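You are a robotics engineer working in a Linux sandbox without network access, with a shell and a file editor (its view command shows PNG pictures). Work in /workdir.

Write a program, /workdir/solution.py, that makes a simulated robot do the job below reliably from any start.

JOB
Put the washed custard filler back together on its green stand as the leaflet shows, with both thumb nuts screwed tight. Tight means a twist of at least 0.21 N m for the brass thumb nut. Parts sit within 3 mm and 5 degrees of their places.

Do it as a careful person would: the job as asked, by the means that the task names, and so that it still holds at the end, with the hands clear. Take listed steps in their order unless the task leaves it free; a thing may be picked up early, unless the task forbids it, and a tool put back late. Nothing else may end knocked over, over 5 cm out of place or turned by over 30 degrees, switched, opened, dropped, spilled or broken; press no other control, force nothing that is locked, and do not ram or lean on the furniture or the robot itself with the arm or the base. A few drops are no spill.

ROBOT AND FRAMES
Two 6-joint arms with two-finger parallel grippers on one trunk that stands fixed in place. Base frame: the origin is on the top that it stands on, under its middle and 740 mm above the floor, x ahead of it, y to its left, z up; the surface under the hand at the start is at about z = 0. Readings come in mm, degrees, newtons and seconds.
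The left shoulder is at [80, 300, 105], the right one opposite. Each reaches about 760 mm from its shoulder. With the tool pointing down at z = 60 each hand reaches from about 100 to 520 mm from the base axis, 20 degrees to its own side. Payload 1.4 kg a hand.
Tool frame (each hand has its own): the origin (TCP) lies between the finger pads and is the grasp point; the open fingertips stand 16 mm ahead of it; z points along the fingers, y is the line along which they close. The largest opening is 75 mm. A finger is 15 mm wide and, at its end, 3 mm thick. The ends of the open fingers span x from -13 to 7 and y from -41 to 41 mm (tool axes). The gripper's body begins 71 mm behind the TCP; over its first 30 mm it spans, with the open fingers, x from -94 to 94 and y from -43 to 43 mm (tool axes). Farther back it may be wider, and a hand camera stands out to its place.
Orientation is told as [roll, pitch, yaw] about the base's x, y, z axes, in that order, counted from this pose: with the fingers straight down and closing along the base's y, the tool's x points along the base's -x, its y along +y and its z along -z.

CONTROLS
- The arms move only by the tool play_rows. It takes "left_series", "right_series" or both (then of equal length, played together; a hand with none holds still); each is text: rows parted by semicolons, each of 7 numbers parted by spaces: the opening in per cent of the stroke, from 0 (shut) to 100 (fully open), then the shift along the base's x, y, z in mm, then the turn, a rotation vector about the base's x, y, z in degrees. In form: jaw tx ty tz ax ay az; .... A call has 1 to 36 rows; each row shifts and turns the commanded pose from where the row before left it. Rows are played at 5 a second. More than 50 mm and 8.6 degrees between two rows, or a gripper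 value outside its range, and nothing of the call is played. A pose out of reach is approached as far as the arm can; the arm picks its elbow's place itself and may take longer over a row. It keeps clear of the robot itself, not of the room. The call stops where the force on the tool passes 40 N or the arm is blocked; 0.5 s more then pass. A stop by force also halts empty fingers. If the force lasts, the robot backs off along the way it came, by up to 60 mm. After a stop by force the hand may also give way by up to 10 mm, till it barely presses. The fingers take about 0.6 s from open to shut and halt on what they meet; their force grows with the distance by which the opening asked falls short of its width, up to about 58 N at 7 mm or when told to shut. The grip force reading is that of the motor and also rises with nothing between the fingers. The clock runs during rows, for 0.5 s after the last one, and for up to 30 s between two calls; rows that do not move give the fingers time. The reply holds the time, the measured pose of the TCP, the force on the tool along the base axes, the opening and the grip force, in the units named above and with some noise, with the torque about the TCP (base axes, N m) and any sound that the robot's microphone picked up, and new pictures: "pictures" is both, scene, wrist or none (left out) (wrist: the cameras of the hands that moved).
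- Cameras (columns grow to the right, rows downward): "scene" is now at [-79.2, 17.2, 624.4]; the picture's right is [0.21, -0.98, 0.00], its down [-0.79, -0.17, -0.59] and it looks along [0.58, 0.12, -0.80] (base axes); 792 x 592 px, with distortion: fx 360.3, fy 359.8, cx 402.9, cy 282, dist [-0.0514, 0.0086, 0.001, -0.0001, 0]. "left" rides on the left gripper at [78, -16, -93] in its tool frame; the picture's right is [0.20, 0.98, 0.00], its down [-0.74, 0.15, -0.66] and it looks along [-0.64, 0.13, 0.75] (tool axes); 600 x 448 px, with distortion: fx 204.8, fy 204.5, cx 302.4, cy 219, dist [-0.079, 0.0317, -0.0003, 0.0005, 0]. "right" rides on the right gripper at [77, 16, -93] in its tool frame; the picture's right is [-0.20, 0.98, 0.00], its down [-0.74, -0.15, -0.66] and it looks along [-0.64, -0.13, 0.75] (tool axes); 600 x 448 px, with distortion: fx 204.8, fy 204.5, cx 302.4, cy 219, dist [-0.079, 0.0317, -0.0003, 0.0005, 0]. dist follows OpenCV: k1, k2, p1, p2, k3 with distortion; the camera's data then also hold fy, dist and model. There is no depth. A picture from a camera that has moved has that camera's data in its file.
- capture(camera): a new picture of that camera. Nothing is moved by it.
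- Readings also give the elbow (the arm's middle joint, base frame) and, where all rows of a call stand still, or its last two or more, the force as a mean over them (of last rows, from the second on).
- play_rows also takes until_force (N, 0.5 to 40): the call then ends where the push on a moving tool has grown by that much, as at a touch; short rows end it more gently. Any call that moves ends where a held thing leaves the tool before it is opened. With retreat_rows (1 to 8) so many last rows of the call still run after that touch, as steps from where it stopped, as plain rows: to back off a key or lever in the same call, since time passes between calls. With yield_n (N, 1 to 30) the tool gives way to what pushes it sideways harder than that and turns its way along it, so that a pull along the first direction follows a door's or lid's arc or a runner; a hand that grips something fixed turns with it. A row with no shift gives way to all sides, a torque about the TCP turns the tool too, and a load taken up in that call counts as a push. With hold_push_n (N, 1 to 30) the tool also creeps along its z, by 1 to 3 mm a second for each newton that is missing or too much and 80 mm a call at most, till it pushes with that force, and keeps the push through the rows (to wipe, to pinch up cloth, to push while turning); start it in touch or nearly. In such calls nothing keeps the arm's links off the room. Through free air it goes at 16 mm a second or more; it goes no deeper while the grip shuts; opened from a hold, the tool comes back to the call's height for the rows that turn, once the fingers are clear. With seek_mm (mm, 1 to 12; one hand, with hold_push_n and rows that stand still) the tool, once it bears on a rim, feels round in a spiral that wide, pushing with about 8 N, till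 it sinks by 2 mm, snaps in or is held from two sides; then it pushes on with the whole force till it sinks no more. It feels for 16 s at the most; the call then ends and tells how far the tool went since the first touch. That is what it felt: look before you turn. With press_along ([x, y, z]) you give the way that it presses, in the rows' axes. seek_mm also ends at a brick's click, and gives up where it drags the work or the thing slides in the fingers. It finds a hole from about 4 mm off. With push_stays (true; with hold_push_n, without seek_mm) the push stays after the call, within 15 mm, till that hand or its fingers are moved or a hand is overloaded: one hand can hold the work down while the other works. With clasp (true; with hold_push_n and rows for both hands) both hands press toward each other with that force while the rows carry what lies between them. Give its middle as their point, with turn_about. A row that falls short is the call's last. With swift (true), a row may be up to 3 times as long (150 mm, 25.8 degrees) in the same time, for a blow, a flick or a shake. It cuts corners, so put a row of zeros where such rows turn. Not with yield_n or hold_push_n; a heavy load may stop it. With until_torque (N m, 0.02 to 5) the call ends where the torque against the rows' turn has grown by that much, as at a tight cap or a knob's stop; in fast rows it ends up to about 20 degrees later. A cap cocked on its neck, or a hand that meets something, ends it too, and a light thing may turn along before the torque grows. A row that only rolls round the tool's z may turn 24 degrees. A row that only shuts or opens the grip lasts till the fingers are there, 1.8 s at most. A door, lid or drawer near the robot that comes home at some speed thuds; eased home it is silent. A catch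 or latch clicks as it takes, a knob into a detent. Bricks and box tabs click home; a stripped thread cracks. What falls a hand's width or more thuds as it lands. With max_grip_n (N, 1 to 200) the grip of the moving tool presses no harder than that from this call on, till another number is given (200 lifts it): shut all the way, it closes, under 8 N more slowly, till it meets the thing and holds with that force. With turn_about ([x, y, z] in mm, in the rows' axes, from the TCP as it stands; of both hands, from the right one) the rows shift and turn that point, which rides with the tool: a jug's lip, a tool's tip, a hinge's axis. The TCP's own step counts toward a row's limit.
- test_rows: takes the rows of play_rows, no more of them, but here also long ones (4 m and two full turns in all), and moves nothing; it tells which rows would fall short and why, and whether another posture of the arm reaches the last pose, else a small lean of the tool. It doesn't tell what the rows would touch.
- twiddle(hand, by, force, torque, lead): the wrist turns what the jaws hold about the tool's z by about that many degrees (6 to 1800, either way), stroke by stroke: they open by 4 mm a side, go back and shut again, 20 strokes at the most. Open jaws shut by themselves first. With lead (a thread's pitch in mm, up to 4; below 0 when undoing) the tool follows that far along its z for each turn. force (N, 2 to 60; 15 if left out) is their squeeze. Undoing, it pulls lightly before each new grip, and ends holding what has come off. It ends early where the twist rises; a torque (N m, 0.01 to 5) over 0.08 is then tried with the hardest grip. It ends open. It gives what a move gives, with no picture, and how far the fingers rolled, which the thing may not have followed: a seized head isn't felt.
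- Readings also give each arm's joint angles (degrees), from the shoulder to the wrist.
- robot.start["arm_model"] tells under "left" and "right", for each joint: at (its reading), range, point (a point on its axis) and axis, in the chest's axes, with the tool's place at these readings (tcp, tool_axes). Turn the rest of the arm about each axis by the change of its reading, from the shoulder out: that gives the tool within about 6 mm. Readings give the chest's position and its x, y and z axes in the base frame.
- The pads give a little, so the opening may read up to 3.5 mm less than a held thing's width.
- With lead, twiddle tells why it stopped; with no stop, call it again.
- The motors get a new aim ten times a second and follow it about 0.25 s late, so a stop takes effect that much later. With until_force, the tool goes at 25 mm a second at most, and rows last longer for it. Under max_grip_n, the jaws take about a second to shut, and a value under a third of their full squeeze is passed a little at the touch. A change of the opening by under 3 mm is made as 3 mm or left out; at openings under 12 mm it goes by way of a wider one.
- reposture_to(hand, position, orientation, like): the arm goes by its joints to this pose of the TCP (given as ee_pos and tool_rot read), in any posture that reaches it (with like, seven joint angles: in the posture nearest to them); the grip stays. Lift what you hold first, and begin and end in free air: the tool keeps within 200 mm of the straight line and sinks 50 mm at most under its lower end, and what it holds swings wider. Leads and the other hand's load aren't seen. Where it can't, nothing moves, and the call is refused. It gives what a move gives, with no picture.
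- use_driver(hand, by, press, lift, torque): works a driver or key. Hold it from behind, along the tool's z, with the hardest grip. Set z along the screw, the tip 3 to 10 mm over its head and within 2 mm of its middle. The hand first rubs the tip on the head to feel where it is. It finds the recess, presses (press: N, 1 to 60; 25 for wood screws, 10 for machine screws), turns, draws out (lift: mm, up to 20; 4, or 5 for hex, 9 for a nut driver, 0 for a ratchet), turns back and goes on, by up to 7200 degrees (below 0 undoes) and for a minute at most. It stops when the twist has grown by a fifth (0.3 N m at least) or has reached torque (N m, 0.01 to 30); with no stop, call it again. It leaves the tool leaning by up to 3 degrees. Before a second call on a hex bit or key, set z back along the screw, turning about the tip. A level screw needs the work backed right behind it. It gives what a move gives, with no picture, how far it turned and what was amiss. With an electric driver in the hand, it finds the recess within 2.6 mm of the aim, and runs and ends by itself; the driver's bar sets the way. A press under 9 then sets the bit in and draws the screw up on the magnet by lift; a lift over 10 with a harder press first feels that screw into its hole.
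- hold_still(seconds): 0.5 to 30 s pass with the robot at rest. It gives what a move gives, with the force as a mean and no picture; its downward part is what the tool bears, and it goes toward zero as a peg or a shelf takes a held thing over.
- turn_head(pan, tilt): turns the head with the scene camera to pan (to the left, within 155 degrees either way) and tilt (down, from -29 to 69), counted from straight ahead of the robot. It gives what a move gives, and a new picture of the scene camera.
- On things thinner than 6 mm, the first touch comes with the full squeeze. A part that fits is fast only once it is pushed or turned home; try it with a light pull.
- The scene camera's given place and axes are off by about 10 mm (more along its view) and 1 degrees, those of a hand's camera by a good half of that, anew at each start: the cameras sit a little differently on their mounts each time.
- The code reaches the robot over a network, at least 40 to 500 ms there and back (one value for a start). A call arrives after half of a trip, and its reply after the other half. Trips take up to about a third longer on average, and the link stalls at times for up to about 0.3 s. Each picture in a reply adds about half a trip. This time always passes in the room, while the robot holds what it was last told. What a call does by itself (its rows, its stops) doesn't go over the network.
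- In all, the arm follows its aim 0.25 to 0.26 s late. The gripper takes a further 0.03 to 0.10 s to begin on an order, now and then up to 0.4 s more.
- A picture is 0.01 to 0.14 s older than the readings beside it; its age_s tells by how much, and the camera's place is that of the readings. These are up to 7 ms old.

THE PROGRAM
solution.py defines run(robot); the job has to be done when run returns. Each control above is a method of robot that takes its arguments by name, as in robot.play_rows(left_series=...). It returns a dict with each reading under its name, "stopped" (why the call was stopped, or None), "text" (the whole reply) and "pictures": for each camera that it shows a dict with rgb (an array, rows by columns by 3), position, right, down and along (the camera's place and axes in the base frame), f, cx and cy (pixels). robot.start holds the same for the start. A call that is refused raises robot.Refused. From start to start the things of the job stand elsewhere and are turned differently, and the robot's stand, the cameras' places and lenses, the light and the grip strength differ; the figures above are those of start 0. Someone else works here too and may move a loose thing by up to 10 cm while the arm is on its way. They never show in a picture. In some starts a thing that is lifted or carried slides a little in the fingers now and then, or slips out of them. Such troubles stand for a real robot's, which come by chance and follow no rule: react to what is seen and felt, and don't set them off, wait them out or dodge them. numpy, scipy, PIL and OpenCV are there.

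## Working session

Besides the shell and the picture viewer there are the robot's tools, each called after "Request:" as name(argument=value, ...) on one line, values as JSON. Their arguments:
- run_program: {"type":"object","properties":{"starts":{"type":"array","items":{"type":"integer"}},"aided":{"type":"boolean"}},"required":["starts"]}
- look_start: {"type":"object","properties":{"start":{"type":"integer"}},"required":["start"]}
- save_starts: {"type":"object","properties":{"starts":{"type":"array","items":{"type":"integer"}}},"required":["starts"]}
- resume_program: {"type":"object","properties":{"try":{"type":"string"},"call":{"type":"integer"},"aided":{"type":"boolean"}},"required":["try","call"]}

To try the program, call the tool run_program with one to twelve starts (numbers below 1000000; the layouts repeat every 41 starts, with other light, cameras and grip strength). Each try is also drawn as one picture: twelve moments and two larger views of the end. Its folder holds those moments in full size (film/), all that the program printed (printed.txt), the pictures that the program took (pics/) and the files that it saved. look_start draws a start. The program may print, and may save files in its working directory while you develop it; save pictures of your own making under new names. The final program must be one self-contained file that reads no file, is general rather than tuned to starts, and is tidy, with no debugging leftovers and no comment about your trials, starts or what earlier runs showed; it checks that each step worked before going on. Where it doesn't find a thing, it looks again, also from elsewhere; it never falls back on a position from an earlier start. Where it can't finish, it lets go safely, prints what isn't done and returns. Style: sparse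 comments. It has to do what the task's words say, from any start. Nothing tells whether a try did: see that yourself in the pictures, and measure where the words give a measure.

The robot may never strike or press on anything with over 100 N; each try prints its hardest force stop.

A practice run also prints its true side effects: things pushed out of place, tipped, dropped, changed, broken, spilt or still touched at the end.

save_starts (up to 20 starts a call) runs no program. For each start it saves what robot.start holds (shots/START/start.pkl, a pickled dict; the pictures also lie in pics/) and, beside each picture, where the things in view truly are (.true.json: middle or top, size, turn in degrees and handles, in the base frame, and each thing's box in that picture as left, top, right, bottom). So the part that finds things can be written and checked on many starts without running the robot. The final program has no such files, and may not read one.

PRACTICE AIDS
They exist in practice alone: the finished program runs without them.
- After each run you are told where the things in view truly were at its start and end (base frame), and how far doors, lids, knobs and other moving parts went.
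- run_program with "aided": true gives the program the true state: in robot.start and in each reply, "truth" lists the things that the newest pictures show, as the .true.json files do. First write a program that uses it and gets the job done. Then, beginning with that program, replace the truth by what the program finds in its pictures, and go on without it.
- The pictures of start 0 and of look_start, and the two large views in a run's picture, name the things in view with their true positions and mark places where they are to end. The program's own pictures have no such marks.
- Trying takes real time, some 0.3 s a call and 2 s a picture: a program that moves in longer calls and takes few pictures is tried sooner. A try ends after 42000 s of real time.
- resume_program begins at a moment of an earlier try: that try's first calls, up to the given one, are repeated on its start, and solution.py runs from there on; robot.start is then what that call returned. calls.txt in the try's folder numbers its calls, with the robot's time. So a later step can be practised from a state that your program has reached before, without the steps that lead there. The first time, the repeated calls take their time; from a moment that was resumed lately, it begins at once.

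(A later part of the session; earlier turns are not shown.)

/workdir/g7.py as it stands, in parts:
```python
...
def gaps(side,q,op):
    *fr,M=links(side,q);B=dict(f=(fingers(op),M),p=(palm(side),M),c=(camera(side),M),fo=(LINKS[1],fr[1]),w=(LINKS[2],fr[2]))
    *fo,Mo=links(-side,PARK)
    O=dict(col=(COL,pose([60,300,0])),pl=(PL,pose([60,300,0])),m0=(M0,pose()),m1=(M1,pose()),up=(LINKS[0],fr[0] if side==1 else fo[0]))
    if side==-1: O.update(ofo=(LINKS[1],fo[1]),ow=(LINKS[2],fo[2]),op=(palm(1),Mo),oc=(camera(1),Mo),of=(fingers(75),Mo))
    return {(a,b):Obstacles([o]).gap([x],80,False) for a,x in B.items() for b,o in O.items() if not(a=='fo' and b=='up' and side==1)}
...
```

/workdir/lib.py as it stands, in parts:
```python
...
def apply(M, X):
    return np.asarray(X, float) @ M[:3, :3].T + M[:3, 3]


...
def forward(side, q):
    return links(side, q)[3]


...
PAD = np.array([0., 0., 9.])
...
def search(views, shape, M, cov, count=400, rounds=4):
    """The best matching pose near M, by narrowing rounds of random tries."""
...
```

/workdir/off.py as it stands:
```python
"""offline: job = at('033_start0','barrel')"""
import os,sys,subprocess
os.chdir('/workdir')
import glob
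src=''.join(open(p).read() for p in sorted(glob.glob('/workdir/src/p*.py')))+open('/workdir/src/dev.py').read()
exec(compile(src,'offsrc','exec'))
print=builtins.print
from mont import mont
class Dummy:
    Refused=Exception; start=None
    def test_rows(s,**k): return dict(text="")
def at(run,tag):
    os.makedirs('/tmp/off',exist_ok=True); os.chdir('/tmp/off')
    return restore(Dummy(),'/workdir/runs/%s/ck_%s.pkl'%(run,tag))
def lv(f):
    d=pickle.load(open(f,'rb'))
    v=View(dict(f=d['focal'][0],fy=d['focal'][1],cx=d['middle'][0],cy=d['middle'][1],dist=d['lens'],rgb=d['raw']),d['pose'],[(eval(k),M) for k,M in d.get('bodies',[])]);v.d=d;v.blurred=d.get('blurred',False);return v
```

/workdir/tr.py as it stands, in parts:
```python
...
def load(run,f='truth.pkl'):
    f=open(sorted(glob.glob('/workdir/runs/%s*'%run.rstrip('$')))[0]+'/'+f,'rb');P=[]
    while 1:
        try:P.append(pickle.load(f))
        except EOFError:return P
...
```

```bash
cd /workdir && for d in runs/*_start{10,51,133,36,77,159}; do [ -f $d/log.txt ] && { echo "== $d $(wc -l < $d/calls.txt)"; grep -E "pick \('nut|>> .*nut|tug|relay" $d/log.txt | cut -c1-120; }; done 2>/dev/null | tail -70
```

```text
[250 252s p26] relay ('bar', True, [308.0, -110.0, 25.0], 0)
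[403 317s p32] relay ('gasket', True, [200.0, 0.0, 2.0], 0)
[422 317s p32] >> no way to bring the nut
[585 330s p34] >> no way to bring the nut
[745 353s p35] >> no way to bring the nut
[905 376s p36] >> no way to bring the nut
[1065 399s p37] >> no way to bring the nut
[1112 423s p38] >> no way to bring the nut
[1270 431s p39] >> no way to bring the nut
[1431 454s p40] >> no way to bring the nut
[1494 477s p41] >> no way to bring the nut
[1587 487s p42] >> no way to bring the nut
[1587 487s p42] >> Not done: 1 x gasket not in place, 3 x nozzle not in place, 3 x valve not in place, 3 x barrel not in
== runs/058_start51 863
[53 149s p18] pick ('nut', 'left', [162.0, 441.0, -0.0], '17')
[855 415s p32] pick ('nut', 'left', [24.0, 133.0, -1.0], '17')
== runs/063_start133 986
[256 787s p80] pick ('nut', 'left', [157.0, 442.0, -1.0], '17')
[276 817s p83] >> the nut cannot be taken as planned
[637 1011s p86] tug None
[648 1050s p89] pick ('nut', 'left', [22.0, 131.0, -1.0], '17')
    if self.relay(part, lambda stops: onward(world, part, stops, places, rise)):
  File "solution.py", line 2158, in relay
== runs/054_start36 343
[343 1359s p180] >> Not done: 1 x barrel not in place, 1 x plate not in place, 2 x nut not in place, 3 x piston not in p
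== runs/055_start36 355
[288 886s p104] pick ('nut', 'left', [162.0, 72.0, -2.0], '17')
[355 983s p110] >> Not done: 1 x nut not in place, 3 x piston not in place, 1 x bar not in place, nuts not tight
== runs/057_start36 152
[90 152s p20] >> the nut is not where it was
[101 184s p23] pick ('nut', 'right', [194.0, 134.0, -0.0], '24')
[141 244s p28] pick ('nut', 'left', [73.0, 170.0, -2.0], '10')
== runs/057_start77 335
[63 115s p14] pick ('nut', 'left', [163.0, 72.0, -1.0], '24')
[73 136s p17] >> the nut cannot be taken as planned
[112 154s p19] >> the nut has shifted
[124 184s p21] pick ('nut', 'right', [129.0, 144.0, -1.0], '24')
[141 230s p26] pick ('nut', 'left', [230.0, 317.0, 16.0], '-142')
[148 249s p29] relay ('nut', True, [200.0, 75.0, 14.0], 90)
[150 258s p30] >> the nut is not where it was
[153 265s p32] >> the nut cannot be taken as planned
[164 294s p34] pick ('nut', 'right', [120.0, 83.0, 16.0], '-142')
[171 312s p37] relay ('nut', True, [200.0, 75.0, 14.0], 90)
[174 328s p38] >> the nut is not where it was
[226 532s p66] relay ('bar', True, [175.0, -75.0, 9.0], 0)
[251 647s p82] relay ('plate', False, [391.0, -214.0, 19.0], 1)
[251 647s p82] relay ('gasket', False, [301.0, -214.0, 19.0], 0)
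[251 647s p82] >> a nut is not to be found
[278 768s p99] relay ('plate', False, [391.0, -214.0, 19.0], 1)
[278 768s p99] relay ('gasket', False, [301.0, -214.0, 19.0], 0)
[278 768s p99] >> a nut is not to be found
[307 902s p116] relay ('plate', False, [391.0, -214.0, 19.0], 1)
[307 902s p116] relay ('gasket', False, [301.0, -214.0, 19.0], 0)
[307 902s p116] >> a nut is not to be found
[334 1029s p133] relay ('plate', False, [391.0, -214.0, 19.0], 1)
[334 1029s p133] relay ('gasket', False, [301.0, -214.0, 19.0], 0)
[334 1029s p133] >> a nut is not to be found
[335 1038s p133] >> Not done: 1 x gasket not in place, 3 x nozzle not in place, 3 x valve not in place, 3 x barrel not i
== runs/063_start159 461
[175 782s p82] relay ('bar', True, [312.0, -213.0, 25.0], 0)
[247 878s p90] pick ('nut', 'left', [74.0, 168.0, -1.0], '10')
[257 900s p92] relay ('nut', True, [175.0, -75.0, 8.0], 0)
[412 1591s p159] relay ('plate', False, [393.0, -216.0, 20.0], 1)
[461 1995s p195] >> Not done: 1 x nozzle not in place, 3 x valve not in place, 3 x barrel not in place, 1 x plate not in
== runs/064_start159 259
[98 450s p40] relay ('plate', True, [452.0, -215.0, 19.0], 0)
[167 958s p83] relay ('bar', True, [312.0, -213.0, 25.0], 0)
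== runs/065_start159 395
[147 857s p75] relay ('barrel', True, [175.0, -75.0, 31.0], 0)
[349 1268s p104] >> Not done: 1 x nozzle not in place, 3 x valve not in place, 3 x barrel not in place, 1 x plate not in
```

```bash
cd /workdir && cat src/dev.py | sed -n 1,194p; sed -n '150,197p' src/p2_shapes.py
```

```text
# ---- dev hooks
import pickle, time, os, sys
np.set_printoptions(precision=2, suppress=True, linewidth=190)
REC = []
def draw(view, items, scale=1.5):
    im = cv2.resize(np.uint8(view.image[..., ::-1].clip(0, 255)), None, fx=scale, fy=scale, interpolation=cv2.INTER_CUBIC)
    for shape, M, col in items:
        for u in (view.project(visible_edges(view, shape, M)[0]) + .5) * scale - .5:
            if 0 <= u[0] < im.shape[1] - 1 and 0 <= u[1] < im.shape[0] - 1: im[int(round(u[1])), int(round(u[0]))] = col
    return im
class Spy:
    def __init__(s, robot, calls=0): s.truth = []; s.r, s.start, s.Refused, s.calls, s.t, s.pics = robot, robot.start, robot.Refused, calls, 0, 0
    def note(s, T):
        s.truth = T
        with open('truth.pkl', 'ab') as f: pickle.dump((s.calls, s.pics, T), f)
    def __getattr__(s, name):
        if name.startswith('_'): raise AttributeError(name)
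        def call(**kw):
            if time.time() - T0 > CAP or s.t > SIMCAP: raise RuntimeError('cap')
            r = getattr(s.r, name)(**kw); s.calls += 1; s.t = r.get('time_s', s.t); s.pics += bool(r.get('pictures'))
            if r.get('truth'): s.note(r['truth'])
            if name == 'test_rows': return r
            if r.get('stopped') and 'torque' not in r['stopped'] or any('reach' in k or 'sound' in k or 'heard' in k for k in r): say('!!', name, r.get('stopped'), {k: str(v)[:100] for k, v in r.items() if 'reach' in k or 'sound' in k or 'heard' in k})
            return r
        return call
SPY = None; T0 = time.time(); CAP = 1500; SIMCAP = 1e9
import builtins, re, traceback
def say(*a):
    with open('log.txt', 'a') as f: builtins.print('[%d %.0fs p%d]' % (SPY.calls, SPY.t, SPY.pics), *a, file=f)
    if ECHO: builtins.print(*a)
ECHO = False
palm = lambda side: PALM
def print(*a):
    if isinstance(a[-1], (ArithmeticError, LookupError, ValueError)): say(traceback.format_exc())
    say('>>', *a); REC.append('%d %s' % (SPY.calls, ' '.join(map(str, a))[:70]))
def shape_key(shape):
    for k in ('STAND', 'PEDESTAL', 'RAILS', 'LEAFLET', 'LINKS[0]', 'LINKS[1]', 'LINKS[2]', 'PALM', 'camera(1)', 'camera(-1)', *('SHAPES["%s"]' % k for k in SHAPES)):
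        if eval(k) is shape: return k
    return 'fingers(%d)' % round(2 * (shape.high[1] - 27))
def keep(tag, view, **more):
    d = dict(tag=tag, image=np.uint8(view.image.clip(0, 255).round()), raw=view.raw, pose=view.pose, focal=view.focal, middle=view.middle, lens=view.lens, call=SPY.calls, truth=SPY.truth, bodies=[(shape_key(s), M) for s, M in view.bodies], **more)
    d.pop('image'); os.makedirs('v', exist_ok=True); pickle.dump(d, open('v/%03d_%s.pkl' % (view.n, tag), 'wb'))
def snap(tag, view, items):
    os.makedirs('o', exist_ok=True); cv2.imwrite('o/%03d_%s.jpg' % (view.n, tag), draw(view, items), [1, 93])
_vi = View.__init__
def vi(s, picture, *a): _vi(s, picture, *a); s.raw = np.asarray(picture['rgb']); s.n = SPY.pics if SPY else 0
View.__init__ = vi
_g = World.gauge
def g(s, view):
    before = inverse(view.eye(s.calibration.x)) @ s.calibration.stand(); ok = _g(s, view); M = s.calibration.stand()
    Q = np.array(quality([view], s.reference, M)); jump = offset(view.pose @ before, M)
    if Q[2] < .18 and not ok: return ok
    if VERBOSE or not ok or length(jump[:3]) > 2.5 and getattr(s, 'ready', 0) and not view.blurred: say('gauge', ok, Q, 'jump', jump, 'stand', M[:2, 3], round(heading(M[:3, 0]), 2))
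    snap('stand', view, [(s.reference, M, (0, 255, 255))]); view.maps.clear(); return ok
World.gauge = g
_r = World.refine
def r(s, view, part, sigma, *a):
    before = part.pose; ok = _r(s, view, part, sigma, *a)
    if sigma != 6 and (VERBOSE or not ok): say('refine', part.kind, ok, np.array(quality([view], part.shape, part.pose)), 'at', part.pose[:3, 3], 'lean %.1f' % lean(part.pose), 'jump', offset(part.pose, before))
    if sigma != 6: snap(part.kind, view, [(part.shape, part.pose, (0, 255, 255))]); keep(part.kind, view, M=part.pose)
    return ok
World.refine = r
_s = Arm.settle
def st(s, M, *a, **k):
    n = SPY.calls; ok = _s(s, M, *a, **k)
    if VERBOSE: say('settle', SPY.calls - n, offset(s.tool(), M))
    return ok
Arm.settle = st
_w = World.weigh
def wg(s, view, arm):
    g0 = arm.grip; ok = _w(s, view, arm); M = view.pose @ inverse(s.calibration.mount(arm.side)) @ arm.grip; F = inverse(s.calibration.stand()) @ M
    if VERBOSE or not ok: say('weigh', arm.held.kind, ok, np.array(quality([view], arm.held.shape, M)), 'jump', offset(arm.grip, g0), 'foot', F[:3, 3], 'up', np.degrees(F[:2, 2]))
    snap('held', view, [(arm.held.shape, M, (0, 255, 255))]); keep('held_' + arm.held.kind, view, M=M, tool=M @ inverse(arm.grip), opening=arm.opening, side=arm.side); return ok
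World.weigh = wg
_se = World.seated
def se(s, view, part, seat, proud):
    r = _se(s, view, part, seat, proud); M = s.calibration.stand() @ (seat if r is None else r)
    say('   q', part.kind, r is not None, np.array(quality([view], part.shape, M)))
    snap('seat', view, [(part.shape, M, (0, 255, 255))]); keep('seat_' + part.kind, view, M=M, S=s.calibration.stand(), seat=seat); return r
World.seated = se
_p = Arm.play
def pl(s, aims=(), still=0, **k):
    ok = _p(s, aims, still, **k)
    with open('plays.pkl', 'ab') as f: pickle.dump(dict(call=SPY.calls, side=s.side, aim=s.aim, q=s.q, force=s.force, moment=s.moment, foot=inverse(s.calibration.stand()) @ s.tool() @ (s.grip if s.held else pose(PAD)), held=s.held and s.held.kind, ok=ok, still=still), f)
    if VERBOSE and (s.held or 'max_grip_n' in k):
        F = inverse(s.calibration.stand()) @ s.tool() @ s.grip if s.held else s.tool()
        say('   play', s.name[0], 'foot' if s.held else 'tool', F[:3, 3], np.degrees(F[:2, 2]).round(1), 'yaw %.1f' % heading(F[:3, 0]), 'pull', s.pull().round(1), 'F', s.force, 'op', s.opening, s.reply[s.name + '_grasp_force'])
    return ok
Arm.play = pl
_pm = plan_move
def plan_move(world, part, places, rise, arms=None, skip=()):
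    t = time.process_time(); r = _pm(world, part, places, rise, arms, skip)
    if VERBOSE and arms: say('plan', part.kind, part.pose[:2, 3].round(), 'cost %.0f' % r[0], '' if r[1] is None else (r[1].name, r[1].solve(r[2]).round(), holdinfo(part, r[2])), '%.1fs' % (time.process_time() - t))
    return r
def holdinfo(part, T):
    H = inverse(part.pose) @ T; t = np.degrees(np.arctan2(-H[2, 0], -H[2, 2]))
    return '%.0f' % t + ('/%.0f' % apply(H, PAD)[1] if part.kind in STRIPS else '') + 'f' * bool(abs(H[2, 1]) > .7)
VERBOSE = True
def inventory(w): say('parts', [(p.kind, *p.pose[:3, 3].round().astype(int).tolist(), round(float(p.match), 1)) for p in w.parts], 'missing', w.missing(), list(w.fixtures))
def checkpoint(job, tag):
    w = job.world
    d = dict(clamped=job.clamped, calls=SPY.calls, pics=SPY.pics, cal=job.calibration.__dict__, has=w.has_stand, bound=w.bound, start=job.robot.start,
             parts=[{k: (v.name if k == 'arm' and v else v) for k, v in p.__dict__.items() if k != 'shape'} for p in w.parts], fixtures={k: v[1] for k, v in w.fixtures.items()},
             arms=[{k: v for k, v in a.__dict__.items() if k not in ('robot', 'calibration', 'held', 'reply')} for a in job.arms])
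    pickle.dump(d, open('ck_%s.pkl' % tag, 'wb')); say('checkpoint', tag)
def restore(robot, path):
    global SPY
    d = pickle.load(open(path, 'rb')); SPY = Spy(robot, d['calls']); SPY.pics = d['pics']; SPY.start = d['start']; job = Job(SPY); w = job.world
    job.calibration.__dict__.update(d['cal']); w.has_stand, w.bound = d['has'], d['bound']; w.fixtures = {k: (dict(rails=RAILS, leaflet=LEAFLET)[k], M) for k, M in d['fixtures'].items()}
    for a, e in zip(job.arms, d['arms']): a.sent = forward(a.side, e['aim']); a.__dict__.update(e); a.reply = {}
    for e in d['parts']:
        p = Part(e['kind'], e['pose']); p.__dict__.update(e); w.parts.append(p)
        if p.arm: p.arm = [a for a in job.arms if a.name == p.arm][0]; p.arm.held = p
    job.clamped = d.get('clamped', False); w.ready = 1
    return job
def fresh(robot):
    global SPY
    SPY = Spy(robot); return Job(SPY)
def truths(job, name='', zmin=-99):
    T = {(t['name'].split()[-1], *[round(v, 1) for v in t['centre']], round(t['tilt'])) for a in job.arms for t in a.reply.get('truth', []) if name in t['name'] and t['centre'][2] > zmin}
    return sorted(T)
def logged(cls, name, show=lambda a, r: r):
    f = getattr(cls, name)
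    def w(*a, **k):
        r = f(*a, **k); say(name, show(a, r)); return r
    setattr(cls, name, w)
logged(Job, 'on_seat', lambda a, r: (a[2].kind, float(a[3][1, 3]), r if r is None else round(float(r), 1)))
logged(Job, 'push'); logged(Screwer, 'run_down', lambda a, r: (r, a[0].arm.name, a[0].sweep, a[0].tilt, a[0].nut.seat[2, 3].round(2))); logged(Screwer, 'tighten', lambda a, r: round(r))
logged(Job, 'pick', lambda a, r: (a[1].kind, r.name, a[1].origin[:3, 3].round().tolist(), holdinfo(Part(a[1].kind, r.grip), pose()) + 'C' * a[1].cornered))
logged(Job, 'put_down')
logged(Job, 'enter', lambda a, r: (a[1].held.kind, r is not None and offset(r, a[2])[[0, 1, 5]].round(1))); logged(Job, 'lower', lambda a, r: a[0].foot(a[1])[:3, 3].round(1))
_fo = Arm.follow
def fo(s, path, *a, **k):
    u = s.unsure; ok = _fo(s, path, *a, **k)
    with open('follow.pkl', 'ab') as f: pickle.dump(dict(call=SPY.calls, side=s.side, miss=offset(s.tool(), s.reach(path[-1])), dq=s.angles() - path[-1], q=s.q, pull=s.pull(), n=len(path), held=s.held and s.held.kind, ok=ok, unsure=u, room=s.room(path[-1])), f)
    return ok
Arm.follow = fo
_ad = World.adopt
def ad(s, part):
    if getattr(s, 'ready', 0): say('adopt', part.kind, part.middle().round(), 'lean %.0f match %.2f' % (lean(part.pose), part.match))
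    _ad(s, part)
World.adopt = ad
_sc = World.scan
def sc(s, view):
    m = s.missing(); t = time.process_time(); _sc(s, view)
    if m:
        say('scan', 'head' if view.blurred else 'hand', m, '->', s.missing(), '%.1fs' % (time.process_time() - t))
        snap('scan', s.prepare(view, s.parts), [(p.shape, p.pose, (0, 0, 255) if p.doubted else (0, 255, 255)) for p in s.parts]); keep('scan', view, blurred=view.blurred)
    view.maps.clear()
World.scan = sc
_su = Worker.survey
def su(s):
    if not getattr(s.world, 'ready', 0): _su(s); inventory(s.world); checkpoint(s, 'ready'); s.world.ready = 1
Worker.survey = su
_fi = Job.fill
ONLY = None
def fi(s, kind):
    if ONLY and kind not in ONLY: return
    if s.free(kind) or kind == 'nut' and not s.clamped: _fi(s, kind); checkpoint(s, kind)
    if kind == UNTIL: raise Trouble('until')
Job.fill = fi
UNTIL = None
_run, _Job = run, Job
def whole(job):
    global Job
    Job = lambda robot: job
    try: _run(SPY)
    except Exception: say(traceback.format_exc()); REC.append(traceback.format_exc()[-120:])
    builtins.print(' | '.join(REC)[-500:], 'cpu %.0f wall %.0f rss %d' % (time.process_time(), time.time() - T0, __import__('resource').getrusage(0).ru_maxrss / 1000))
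logged(Worker, 'back_off'); logged(World, 'doubt', lambda a, r: (a[1].kind, a[1].middle().round().tolist(), sys._getframe(2).f_code.co_name))
logged(Job, 'relay', lambda a, r: (a[1].kind, r, a[1].middle().round().tolist(), round(lean(a[1].pose))))
# practice drops: DROPS = {kind: share of the way to the stand}
DROPS = {}
_ar = Job.arrive
def ar(s, arm, seat):
    kind = arm.held.kind
    if kind in DROPS:
        share = DROPS.pop(kind); q = arm.solve(s.aimed(arm, seat, max(FITS[kind].entry + 14, 124)))
        try: path = arm.swing(Planner(s.world, arm).route(q))
        except Trouble: return _ar(s, arm, seat)
        path = path[:max(int(share * len(path)), 1)]; s.move(arm, path); say('DROP', kind, apply(arm.tool() @ arm.grip, arm.held.shape.centre).round())
        arm.set_jaw(FITS[kind].width + 14); raise Lost('dropped')
    return _ar(s, arm, seat)
Job.arrive = ar
def practice(job, chance=.7):
    g = np.random.default_rng(int(job.robot.start['pictures']['scene']['rgb'].sum()) + SEED)
    for kind in STEPS:
        if g.random() < chance * (.5 if kind in ('gasket', 'plate') else 1): DROPS[kind] = g.uniform(.1, .85)
    job.clamped = True
SEED = 0
START = int((re.findall(r'start(\d+)', os.getcwd()) or [0])[0])
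logged(Worker, 'examine', lambda a, r: (a[1].kind, a[1].middle().round().tolist(), round(lean(a[1].pose)), round(float(a[1].match), 1))); logged(Job, 'shove', lambda a, r: (r, a[1].kind, a[1].middle().round().tolist())); logged(Job, 'let_go')
    (-1, -7.7, 0.8, 10.5, -51.1, -2.1, -36.6), (-1, 3.7, -0.1, 15.1, -4.7, -0.1, 14.9),
    (1, 1.5, 0, 14.4, -12.6, 0.1, 4.6), (1, -17.4, 0.2, -1.7, -50.1, 2.5, -36.6),
    (1, 8.3, 2.5, 9.4, 7.9, 6.6, -12.6), (1, 6.9, 8.1, -15.5, 3.6, 27.3, -54.3),
    (1, 6.3, 25.2, -55.8, 6.4, 25.2, -62.3), (-1, 6.6, -22.5, -57, 7.3, -21.7, -70.4),
    (0, -10.2, 4.1, -66.7, -12.2, 27.8, -66.2), (0, -7.2, -41.4, -82.9, -7.2, -41.5, -86.9),
    (0, -8.1, 36, -81.4, -9.8, 36.4, -84.9)])
# Sections of a finger: z, its x range, its thickness.
FINGER = [(15.5, (-6, 6), 2.5), (9, (-10, 8.3), 3), (-11, (-26, 8.3), 7), (-55, (-68, 8), 27), (-72, (-90, 8), 27)]
PAD = np.array([0., 0., 9.])
MOUNTS = {1: pose([76.5, -16.4, -94.4], turn([-34.36, -27.94, 74.7])),
          -1: pose([77.9, 15.8, -94.0], turn([-29.5, -36.23, 96.82]))}


@lru_cache(maxsize=None)
def fingers(opening):
    sections = [[box(xs, (s * opening / 2, s * (opening / 2 + thick)), [z]) for z, xs, thick in FINGER]
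                for s in (-1, 1)]
    return Shape(hulls=[np.vstack(part) for f in sections for part in (f[:3], f[2:])], step=7)


@lru_cache(maxsize=None)
def camera(side):
    body = apply(MOUNTS[side], box((-15, 15), (-15, 15), (-28, 2)))
    return Shape(hulls=[body, np.vstack([body[0::2] / 2 + body.mean(0) / 2, box([-16], (-8, 8), (-150, -100))])])


def gripper_edges(side, opening):
    shift = np.outer(GRIPPER_EDGES[:, 0], [0, opening / 2, 0])
    ends = [(GRIPPER_EDGES[:, k:k + 3] + shift) * [1, -side, 1] for k in (1, 4)]
    return Shape(hulls=[np.vstack(ends)], edges=[line(a, b, 2.5) for a, b in zip(*ends)], clear=True)


PALM = Shape(hulls=[box((-94, 8), (-43, 43), (-90, -66)),
                    np.vstack([ring(30, z)[::3, :3] for z in (-90, -190)]) - [44, 0, 0]], step=10)
LINKS = [Shape(hulls=[box((-34, 34), (-36, 36), (-30, 230)), box((-42, 42), (-48, 48), (190, 305))], step=22),
         Shape(hulls=[box((-35, 75), (-45, 45), (-35, 98)), box((60, 275), (-32, 32), (28, 92))], step=22),
         Shape(hulls=[box((-36, 36), (-36, 36), (-105, 30))], step=16)]
PEDESTAL = Shape([(44, 0, 44, 60, 0), (52, 60, 52, 135, 0)], [box((-38, 38), (-102, 102), (0, 12))])
MAST = Shape([(46, 0, 46, 25, 0)], [np.vstack([box((-25, 25), (-25, 25), [0]), box((-130, -60), (-30, 30), [560])])])
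RAILS = Shape(hulls=[box((-125, 100), (y - 10, y + 10), (0, 16)) for y in (-38, 38)], colour='beech', edges=[
    line([-125, y, 16], [100, y, 16]) for y in (-48, -28, 28, 48)] + [
    line([x, y - 9, 16], [x, y + 9, 16], 3) for x in (-125, 100) for y in (-38, 38)])
LEAFLET = Shape(
    hulls=[np.vstack([box((0, 190), (-212, 212), [0]), box((152, 162), (-212, 212), [264])])], clear=True,
    edges=[line([x, -208, z], [x, 208, z]) for x, z in ((0, 0), (152, 264))]
    + [line([0, y, 0], [152, y, 264]) for y in (-212, 212)])
WALL = Shape(hulls=[box((-500, 500), (0, 60), (0, 700))])
DOT = Shape(hulls=[box((-1, 1), (-1, 1), (-1, 1))])
```

```bash
cd /workdir && ls -la g?.py guard*.pkl && for f in g7.py g8.py g9.py; do echo "# $f"; cat $f | cut -c1-220; done; ls runs | grep ^056; ls runs/056*/ | head -20; cat src/x2.py | cut -c1-200; grep -n "def tug" -A32 src_old63/p7_job.py
```

```text
-rw-r--r-- 1 agent agent    1513 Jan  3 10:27 g1.py
-rw-r--r-- 1 agent agent    2296 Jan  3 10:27 g2.py
-rw-r--r-- 1 agent agent    2918 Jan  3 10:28 g3.py
-rw-r--r-- 1 agent agent    1571 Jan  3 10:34 g4.py
-rw-r--r-- 1 agent agent    4521 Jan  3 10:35 g5.py
-rw-r--r-- 1 agent agent    1537 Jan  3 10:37 g6.py
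-rw-r--r-- 1 agent agent    1566 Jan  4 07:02 g7.py
-rw-r--r-- 1 agent agent    1116 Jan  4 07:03 g8.py
-rw-r--r-- 1 agent agent     997 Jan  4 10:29 g9.py
-rw-r--r-- 1 agent agent 1477352 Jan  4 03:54 guard_d.pkl
-rw-r--r-- 1 agent agent  244883 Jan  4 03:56 guard_in.pkl
# g7.py
from off import *
import re
D=pickle.load(open('/workdir/runs/056_start10/guard.pkl','rb'))
COL=Shape([(44, 0, 44, 60, 0), (52, 60, 52, 135, 0)]);PL=Shape(hulls=[box((-38, 38), (-102, 102), (0, 12))])
M0=Shape([(46, 0, 46, 25, 0)]);M1=Shape(hulls=[np.vstack([box((-25, 25), (-25, 25), [0]), box((-130, -60), (-30, 30), [560])])])
def gaps(side,q,op):
    *fr,M=links(side,q);B=dict(f=(fingers(op),M),p=(palm(side),M),c=(camera(side),M),fo=(LINKS[1],fr[1]),w=(LINKS[2],fr[2]))
    *fo,Mo=links(-side,PARK)
    O=dict(col=(COL,pose([60,300,0])),pl=(PL,pose([60,300,0])),m0=(M0,pose()),m1=(M1,pose()),up=(LINKS[0],fr[0] if side==1 else fo[0]))
    if side==-1: O.update(ofo=(LINKS[1],fo[1]),ow=(LINKS[2],fo[2]),op=(palm(1),Mo),oc=(camera(1),Mo),of=(fingers(75),Mo))
    return {(a,b):Obstacles([o]).gap([x],80,False) for a,x in B.items() for b,o in O.items() if not(a=='fo' and b=='up' and side==1)}
if __name__=='__main__':
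  R=[]
  for t in D:
    m=re.search(r'row (\d+)',t['text']);r=int(m.group(1)) if m else len(t['way'])
    if r>5:
        R.append((t,gaps(t['side'],t['way'][r-1],75),gaps(t['side'],t['way'][r-1],46),gaps(t['side'],t['way'][5],75),m is not None))
  pickle.dump(R,open('/tmp/R.pkl','wb'))
  keys=sorted({k for r in R for k in r[1]})
  lo={k:min(min(r[1].get(k,99),r[3].get(k,99)) for r in R) for k in keys}
  print({k:round(v) for k,v in lo.items() if v<60})
  for t,g,g2,_,hit in R[::3]:
    if hit:
        s=sorted(g,key=g.get)[:3];print(t['side'],t['x'],t['tilt'],t['yaw'],[('-'.join(k),round(g[k])) for k in s],'op46',round(g2['f','pl']))
# g8.py
from off import *
import re
from scipy.optimize import least_squares
D=pickle.load(open('/workdir/runs/056_start10/guard.pkl','rb'))
B=[];S=[]
for t in D:
    m=re.search(r'row (\d+)',t['text'])
    if m and int(m.group(1))>5:
        r=int(m.group(1));B.append(forward(t['side'],(t['way'][r-1]+t['way'][r])/2));S.append(t)
B=np.array(B)
def seg(P,Q,c,d):
    t=np.linspace(0,1,41)[:,None,None];X=P+(Q-P)*t;u=((X-c)@(d-c)/((d-c)@(d-c)+1e-9)).clip(0,1);return length(X-c-u[...,None]*(d-c)).min(0)
def dist(p,dy=0): return seg(B[:,:3,:3]@p[:3]+B[:,:3,3]+[0,dy,0],B[:,:3,:3]@p[3:6]+B[:,:3,3]+[0,dy,0],p[6:9],p[9:12])-p[12]
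def res(p):
    a=dist(p);return a/np.clip((dist(p,-10)-a)/10,.05,1)
rng=np.random.default_rng(0);O=[]
for k in range(30):
    p0=np.array([-40,-40,-70,-40,40,-70,60,240,10,60,300,50,90.])+rng.uniform(-30,30,13)
    r=least_squares(res,p0,loss='cauchy',f_scale=2,max_nfev=150,bounds=([-150,-100,-250]*2+[-100,100,-60]*2+[0],[100,100,0]*2+[200,450,200]*2+[250]));O.append((r.cost,r.x))
for c,x in sorted(O,key=lambda o:o[0])[:5]: print(round(c),x.round(),np.percentile(abs(res(x)),[50,80,90,95]))
# g9.py
from tr import load
from lib import *
import glob,os,pickle
out=[]
for d in sorted(glob.glob('runs/05[4-8]*')+glob.glob('runs/061*')):
    if not os.path.exists(d+'/ck_gasket.pkl') or not os.path.exists(d+'/truth.pkl'): continue
    ck=pickle.load(open(d+'/ck_gasket.pkl','rb'));c=Calibration();c.__dict__.update(ck['cal'])
    P={p['call']:p for p in load(d[5:],'plays.pkl')}
    for f in sorted(glob.glob(d+'/v/*')):
        k=f.split('/')[-1][4:-4]
        if k not in('nozzle','barrel','piston','valve'): continue
        v=pickle.load(open(f,'rb'));X=apply(v['M'],SHAPES[k].centre)
        ts=[t for t in v['truth'] if t['name'].endswith(k)]
        if not ts or v['call'] not in P: continue
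        t=min(ts,key=lambda t:length(t['centre']-X));p=P[v['call']]
        if length(t['centre']-X)<35: out.append(dict(run=d[5:],f=f,call=v['call'],side=p['side'],q=p['q'],aim=p['aim'],X=X,T=np.array(t['centre']),x=c.x,cam=v['pose'],kind=k))
pickle.dump(out,open('sight.pkl','wb'));print(len(out))
056_start10
calls.txt
film
film.png
follow.pkl
guard.pkl
pics
plays.pkl
printed.txt
solution.py
def show(job, arm, part):
    w = job.world; other = job.arms[arm is job.arms[0]]
    best = None
    for k in range(4000):
        R = facing(-arm.side * RNG.uniform(20, 70), RNG.uniform(60, 90), RNG.uniform(-10, 10))
        M = pose([RNG.uniform(300, 420), RNG.uniform(-30, 30), RNG.uniform(300, 380)], R)
        q = arm.solve(M)
        if leeway(q) > 5 and Planner(w, arm).gap(q, arm.opening, 61) > 60: break
    job.travel(arm, q, picture=True); view = w.wrist_view(arm); w.bodies()
    keep('own_' + part.kind, view, M=part.pose)
    mount = job.calibration.mount(other.side)
    for el in (0, -35, -70, 45):
        w.bodies(); pl = Planner(w, other); mid = part.middle(); found = None
        view = View(job.robot.start['pictures'][other.name], pose())
        for k in range(30000):
            az, e = RNG.uniform(0, 360), el + RNG.uniform(-1, 1) * (6 + k / 1200)
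            d = part.pose[:3, :3] @ about(2, az) @ about(1, -e) @ [1, 0, 0]
            far = RNG.uniform(1, 1.3) * {'bar': 90, 'piston': 85}.get(part.kind, 60) * (1 + k / 40000)
            ray = np.array([RNG.uniform(-.5, .5), RNG.uniform(-.7, -.2), 1]); ray /= length(ray)
            C = Rotation.align_vectors([-d], [ray])[0].as_matrix(); C = turn(d * RNG.uniform(0, 360)) @ C
            cam = pose(mid + far * d, C); M = cam @ inverse(mount); q = other.solve(M)
            if not leeway(q) > 3: continue
            view.pose, view.bodies = cam, other.hand(M, other.opening)[:2] + arm.hand(arm.tool(), arm.opening)
            if visible_edges(view, part.shape, part.pose)[2] < (.6 if part.kind != 'bar' else .4): continue
            if pl.gap(q, other.opening, 15) > 14: found = q; break
        if found is None: say('no view', el); continue
        try: job.travel(other, found, 20, picture=True)
        except Trouble as t: say(t); continue
        view = w.wrist_view(other); keep('show_' + part.kind, view, M=part.pose); snap('show', view, [(part.shape, part.pose, (0, 255, 255))]); say('view', part.kind, round(e), round(far))
    job.park(other)
def run(robot):
    global VERBOSE
    job = restore(robot, '/workdir/runs/011_start0/ck_ready.pkl'); w = job.world; VERBOSE = False
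    for kind in ('nozzle', 'valve', 'barrel', 'piston', 'nut', 'bar'):
        try:
            opts = [(plan_move(w, arm, p, np.array([p.pose]), 45)[0], k, j) for k, arm in enumerate(job.arms) for j, p in enumerate(w.parts) if p.kind == kind]
            c, k, j = min(opts); arm, part = job.arms[k], w.parts[j]; say(kind, c, arm.name)
            job.pick(arm, part, lambda: plan_move(w, arm, part, np.array([part.pose]), 45))
            T = arm.tool(); q = arm.angles(); say('opening', arm.opening)
            show(job, arm, part)
            job.travel(arm, q); arm.settle(shifted(T, -3 * UP), 1); job.slide(arm, shifted(T, -38 * UP), 4)
            arm.set_jaw(open_width(kind)); w.bodies(); part.arm = arm.held = None
            job.slide(arm, shifted(arm.tool(), 50 * UP), 6)
        except Trouble as t:
            say('trouble', t); return
425:    def tug(self, part, plan, way):
426-        _, arm, pinch, arm.jaw = plan
427-        self.take_turn(arm)
428-        self.overlook(arm, part, pinch)
429-        if self.reach_for(arm, part, pinch) is None:
430-            return
431-        arm.set_jaw(0, 15)
432-        arm.shift(shifted(arm.tool(), 40 * way + 3 * UP), 4)
433-        arm.set_jaw(plan.opening)
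434-        part.pose, part.failed = shifted(part.pose, 40 * way), []
435-        self.rise(arm, 40)
436-
437-    def make_way(self, part, places, rise):
438-        """Moves a part to where it can be taken in a way that suits its place, or else into the open, or
439-        else moves what hinders it."""
440-        world = self.world
441-        if movable(world, part):
442-            if self.relay(part, lambda stops: onward(world, part, stops, places, rise)):
443-                return
444-            if not part.awkward or self.clear_away(part, part):
445-                part.awkward = True
446-                return
447-        elif tug := plan_tug(world, part):
448-            return self.tug(part, *tug)
449-        others = neighbours(world, part)
450-        if any(movable(world, part, [other]) and self.clear_away(other, part) for other in others):
451-            return
452-        part.cornered = True
453-        if movable(world, part) and self.clear_away(part, part):
454-            return
455-        part.failed = []
456-        if not any(self.clear_away(other, part) for other in others):
457-            world.reject(part)
```

```bash
cd /workdir && grep -n "def plan_tug" -A24 src_old63/p6_plan.py; cat > /tmp/a.py <<'E'
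from off import *
import re
D=pickle.load(open('/workdir/runs/056_start10/guard.pkl','rb'))
print(len(D),D[0].keys(),D[5]['text'][:700],forward(1,D[5]['way'][5])[:3,3],forward(1,D[5]['way'][6])[:3,3],forward(1,D[5]['way'][-1])[:3,3])
T={}
for t in D:
    m=re.search(r'row (\d+)',t['text']);r=int(m.group(1)) if m else 0
    y=apply(forward(t['side'],t['way'][r-1]),PAD)[1]
    T.setdefault((t['side'],t['tilt'],t['yaw']),[]).append('%d:%d%s'%(t['x'],y,'+' if not m else '?' if r<=5 else ''))
for k in sorted(T):
    if k[0]==1: print(k,' '.join(T[k]))
E
./py /tmp/a.py | head -60
```

```text
351:def plan_tug(world, part):
352-    """A pinch beside the middle of a part that stands too near an arm's foot for the guard to allow a proper
353-    grasp, and the way to draw it."""
354-    foot = pose([60, 300 * np.sign(part.pose[1, 3]), 0])
355-    tools = np.reshape([M for _, family in grasps(part) for M in family], (-1, 4, 4))
356-    if len(tools) and Obstacles([(PEDESTAL, foot)]).gap([(part.shape, part.pose)], 50, False) < 50:
357-        ways = np.cross(tools[:, :3, 1], UP)
358-        ways *= np.sign(ways @ (part.middle() - foot[:3, 3]))[:, None]
359-        for short, arm in product((4, 8, 12), world.arms):
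360-            pinches = np.array([shifted(M, short * way + 4 * UP) for M, way in zip(tools, ways)])
361-            opening = FITS[part.kind].width + 10
362-            cost, k = Planner(world, arm, [part], PARK, SNUG).best(pinches, opening, 40)
363-            if k is not None:
364-                return Plan(cost, arm, pinches[k], opening), ways[k]
365-    return None
366-
367-
368-def plan_strokes(world, arm, nut, seat):
369-    """Sweep, tilt and starting yaw of the widest clockwise stroke that the arm can give a nut on this seat.
370-    Sweeps are whole facets of the knurl, so that a new grip does not turn the nut."""
371-    planner, found = Planner(world, arm, [nut], PARK), (0, 0, 0)
372-    for tilt in TILTS[:6]:
373-        tools = np.array([seat @ holding('nut', yaw, tilt) for yaw in range(0, -360, -5)])
374-        low, high = arm.solve(tools), arm.solve(lifted(tools, 8))
375-        ok = (np.minimum(arm.room(low), arm.room(high)) > 4) & ~arm.stretched(lifted(tools, 20))
421 dict_keys(['side', 'x', 'tilt', 'yaw', 'way', 'text']) left hand would fall short: row 5, 6, 7, 8, 9, 10, 11, 12, 13, 14, 15, 16, 17, 18, 19, 20, 21, 22, 23, 24 (row 5: the arm would meet the robot's body; short by 78.0 mm and 0.0 degrees; no clear posture reaches the last pose from here) [ 35.2  122.77  19.41] [ 35.2  126.77  19.41] [ 35.2  198.77  19.41]
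(1, -38, 0) 40:128 75:143
(1, -38, 15) 40:119? 75:132
(1, -38, 30) 40:119? 75:119?
(1, -38, 45) 40:119? 75:119?
(1, -38, 60) 75:119?
(1, -38, 135) 40:109? 75:75?
(1, -38, 150) 40:119? 75:119?
(1, -38, 165) 40:136 75:119?
(1, -38, 180) 40:92? 75:128
(1, -38, 195) 40:89? 75:101?
(1, -38, 210) 40:87? 75:99?
(1, -38, 225) 40:86? 75:120?
(1, -38, 240) 40:45? 75:57?
(1, -38, 255) 40:46? 75:58?
(1, -38, 270) 40:48? 75:60?
(1, -38, 285) 40:51? 75:106?
(1, -38, 300) 40:55? 75:196+
(1, -38, 315) 40:106? 75:196+
(1, -38, 330) 40:152 75:180
(1, -38, 345) 40:140 75:160
(1, -22, 0) 40:127 75:139
(1, -22, 15) 40:120 75:131
(1, -22, 30) 40:119? 75:124
(1, -22, 45) 40:120? 75:120?
(1, -22, 60) 75:120?
(1, -22, 120) 40:71?
(1, -22, 135) 40:63? 75:79?
(1, -22, 150) 40:120? 75:119?
(1, -22, 165) 40:131 75:120?
(1, -22, 180) 40:140 75:128
(1, -22, 195) 40:87? 75:119?
(1, -22, 210) 40:85? 75:120?
(1, -22, 225) 40:120? 75:120?
(1, -22, 240) 40:119? 75:119?
(1, -22, 255) 40:119? 75:120?
(1, -22, 270) 40:119? 75:120?
(1, -22, 285) 40:120? 75:119?
(1, -22, 300) 40:120? 75:195+
(1, -22, 315) 40:156 75:192
(1, -22, 330) 40:147 75:168
(1, -22, 345) 40:136 75:152
(1, -12, 0) 40:131 75:136
(1, -12, 15) 40:124 75:131
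(1, -12, 30) 40:120? 75:124
(1, -12, 45) 75:120?
(1, -12, 135) 40:107?
(1, -12, 150) 40:119? 75:106?
(1, -12, 165) 40:132 75:119?
(1, -12, 180) 40:135 75:127
(1, -12, 195) 40:119? 75:119?
(1, -12, 210) 40:119? 75:119?
(1, -12, 225) 40:119? 75:119?
(1, -12, 240) 40:120? 75:124
(1, -12, 255) 40:119? 75:119?
(1, -12, 270) 40:120? 75:119?
(1, -12, 285) 40:120? 75:175
(1, -12, 300) 40:120? 75:195+
(1, -12, 315) 40:152 75:180
(1, -12, 330) 40:140 75:164
```

```bash
cd /workdir && cat > /tmp/a.py <<'E'
from off import *
import re
from g7 import gaps
D=pickle.load(open('/workdir/runs/056_start10/guard.pkl','rb'))
n=0
for t in D:
    m=re.search(r'row (\d+)',t['text']);r=int(m.group(1)) if m else 0
    if r>5 and t['side']==1:
        n+=1
        if n%2: continue
        g=gaps(1,t['way'][r-1],75);s=sorted(g,key=g.get)[:4]
        sh=re.search(r'by ([\d.]+) mm',t['text'])[1]
        print(t['x'],t['tilt'],t['yaw'],round(apply(forward(1,t['way'][r-1]),PAD)[1]),sh,t['way'][r-1].round().astype(int).tolist(),' '.join('%s:%d'%('-'.join(k),round(g[k])) for k in s))
E
./py /tmp/a.py | head -50; grep -n "test_rows" runs/056_start10/solution.py | cut -c1-250
```

```text
40 -38 165 136 7.0 [141, 7, 141, 57, 120, -47] f-pl:8 f-up:36 p-pl:43 c-up:44
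40 -38 345 140 5.0 [59, 14, 134, 62, 65, 37] f-pl:17 p-pl:37 f-m1:44 f-m0:53
40 -22 15 120 4.0 [61, -12, 147, 50, 69, 75] f-pl:17 f-up:30 p-pl:38 f-m0:44
40 -22 180 140 3.0 [128, -2, 139, 57, 107, -50] f-pl:14 f-m0:41 f-up:43 w-m1:43
40 -22 330 148 7.0 [71, 2, 135, 60, 76, 38] f-pl:11 f-m1:40 f-m0:49 p-pl:52
40 -12 0 132 6.0 [71, -13, 144, 53, 79, 70] f-pl:19 f-up:30 f-m1:42 f-m0:49
40 -12 165 132 5.0 [123, -14, 145, 53, 101, -71] f-pl:15 f-up:29 f-m0:45 f-m1:45
40 -12 315 152 4.0 [80, -5, 137, 57, 83, 34] f-pl:12 f-m1:31 f-m0:41 c-up:45
40 -12 345 132 3.0 [73, -8, 140, 54, 80, 58] f-pl:22 f-m1:37 f-up:44 f-m0:46
40 0 15 124 7.0 [82, -19, 145, 54, 90, 97] f-pl:23 f-up:30 f-m1:35 c-m1:35
40 0 165 132 5.0 [112, -19, 145, 54, 90, -83] f-pl:18 f-up:30 f-m1:42 f-m0:45
40 0 195 140 6.0 [110, -15, 142, 53, 90, -55] f-pl:14 f-m1:29 f-up:35 c-up:39
40 0 330 136 7.0 [84, -14, 142, 52, 90, 54] f-pl:19 f-m1:32 f-up:40 f-m0:45
40 10 0 132 5.0 [92, -19, 144, 56, 100, 92] f-pl:21 f-up:36 f-m1:42 f-m0:44
40 10 150 128 5.0 [101, -18, 143, 59, 81, -110] f-pl:23 f-up:30 f-m1:35 f-m0:41
40 10 180 128 4.0 [101, -18, 143, 53, 80, -79] f-pl:24 f-up:37 f-m1:38 f-m0:40
40 10 225 148 5.0 [100, -23, 146, 49, 84, -34] c-up:0 c-col:4 f-pl:12 f-m1:24
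40 10 300 148 4.0 [95, -23, 146, 49, 96, 34] f-pl:18 c-up:24 f-m1:25 f-up:30
40 10 330 132 6.0 [93, -19, 144, 51, 99, 63] f-pl:22 f-m1:30 f-up:33 f-m0:45
40 24 0 136 6.0 [107, -16, 142, 61, 113, 109] f-pl:18 f-up:32 f-m0:44 f-m1:46
40 24 180 128 6.0 [86, -18, 143, 56, 66, -94] f-pl:23 f-m1:37 f-up:38 f-m0:44
40 24 210 128 3.0 [87, -27, 148, 46, 69, -60] f-pl:21 f-m1:23 c-up:23 f-up:24
40 24 300 136 5.0 [105, -33, 152, 44, 107, 42] c-up:22 f-pl:23 f-up:27 p-up:29
40 24 330 128 7.0 [107, -23, 146, 51, 113, 75] f-pl:21 f-m1:29 f-up:30 f-m0:44
40 38 225 128 6.0 [75, -39, 157, 40, 58, -54] c-up:19 c-pl:20 f-pl:21 c-col:23
40 38 330 124 6.0 [121, -19, 147, 53, 128, 91] f-pl:21 f-up:28 f-m1:31 f-m0:42
75 -38 15 132 5.0 [41, 7, 141, 56, 59, 49] f-pl:10 f-up:36 p-pl:38 f-col:50
75 -38 330 180 4.0 [54, 17, 131, 68, 75, 19] f-pl:-5 c-up:30 f-col:42 p-pl:43
75 -22 0 140 6.0 [53, -3, 140, 57, 73, 51] f-pl:13 f-up:40 f-col:49 p-pl:51
75 -22 30 124 6.0 [49, -15, 149, 50, 68, 78] f-pl:14 f-up:21 p-up:42 f-col:43
75 -22 315 192 6.0 [64, 1, 138, 63, 83, 17] f-pl:-2 c-up:14 c-col:28 f-up:37
75 -22 345 152 4.0 [56, 1, 137, 59, 76, 39] f-pl:5 f-up:48 f-col:50 p-pl:54
75 -12 15 132 6.0 [58, -15, 145, 53, 79, 73] f-pl:15 f-up:27 f-col:50 p-up:50
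75 -12 180 128 3.0 [111, -12, 143, 53, 101, -69] f-pl:22 f-m0:34 f-up:35 f-m1:38
75 -12 285 176 5.0 [80, -5, 137, 59, 89, 5] c-up:-7 c-col:3 f-pl:11 f-m1:32
75 -12 330 164 7.0 [64, -7, 140, 58, 83, 34] f-pl:-4 f-up:38 c-up:39 f-col:46
75 0 0 132 6.0 [71, -16, 143, 53, 90, 71] f-pl:21 f-up:34 f-m1:51 f-col:52
75 0 30 124 4.0 [71, -20, 146, 55, 90, 101] c-m1:14 f-pl:21 f-up:26 f-col:43
75 0 180 132 6.0 [100, -18, 144, 54, 90, -80] f-pl:21 f-up:30 f-m1:42 f-m0:45
75 0 210 136 7.0 [97, -14, 141, 52, 90, -53] f-m1:18 f-pl:19 p-m1:26 f-up:41
75 0 240 152 4.0 [92, -14, 142, 52, 90, -28] c-up:-3 c-col:1 f-pl:18 p-m1:35
75 0 285 152 4.0 [82, -13, 141, 52, 90, 7] c-up:-8 c-col:-2 f-m1:24 f-pl:26
75 0 315 172 4.0 [74, -20, 145, 54, 90, 29] f-pl:-2 c-up:17 f-up:22 c-col:32
75 0 345 136 4.0 [72, -15, 142, 53, 90, 57] f-pl:18 f-up:38 f-m1:48 f-col:50
75 10 15 132 5.0 [81, -19, 144, 57, 100, 96] f-pl:20 f-up:34 c-m1:39 f-col:50
75 10 165 124 3.0 [89, -17, 142, 58, 80, -106] f-pl:25 f-up:36 f-m1:38 f-col:50
75 10 195 128 4.0 [89, -18, 143, 53, 80, -76] f-m1:20 f-pl:24 f-up:36 p-m1:40
75 10 225 136 4.0 [88, -20, 145, 49, 83, -47] c-up:21 f-pl:22 f-up:34 p-m1:34
75 10 285 132 7.0 [84, -19, 144, 45, 92, 9] c-up:-7 c-col:2 f-m1:22 f-pl:38
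75 10 315 160 5.0 [81, -27, 148, 51, 96, 35] f-pl:3 f-up:17 c-up:21 p-up:26
798:        return 'fall short' not in self.robot.test_rows(**{self.name + '_series': series})['text']
2339:            try: text = robot.test_rows(**{arm.name + '_series': series})['text']
```

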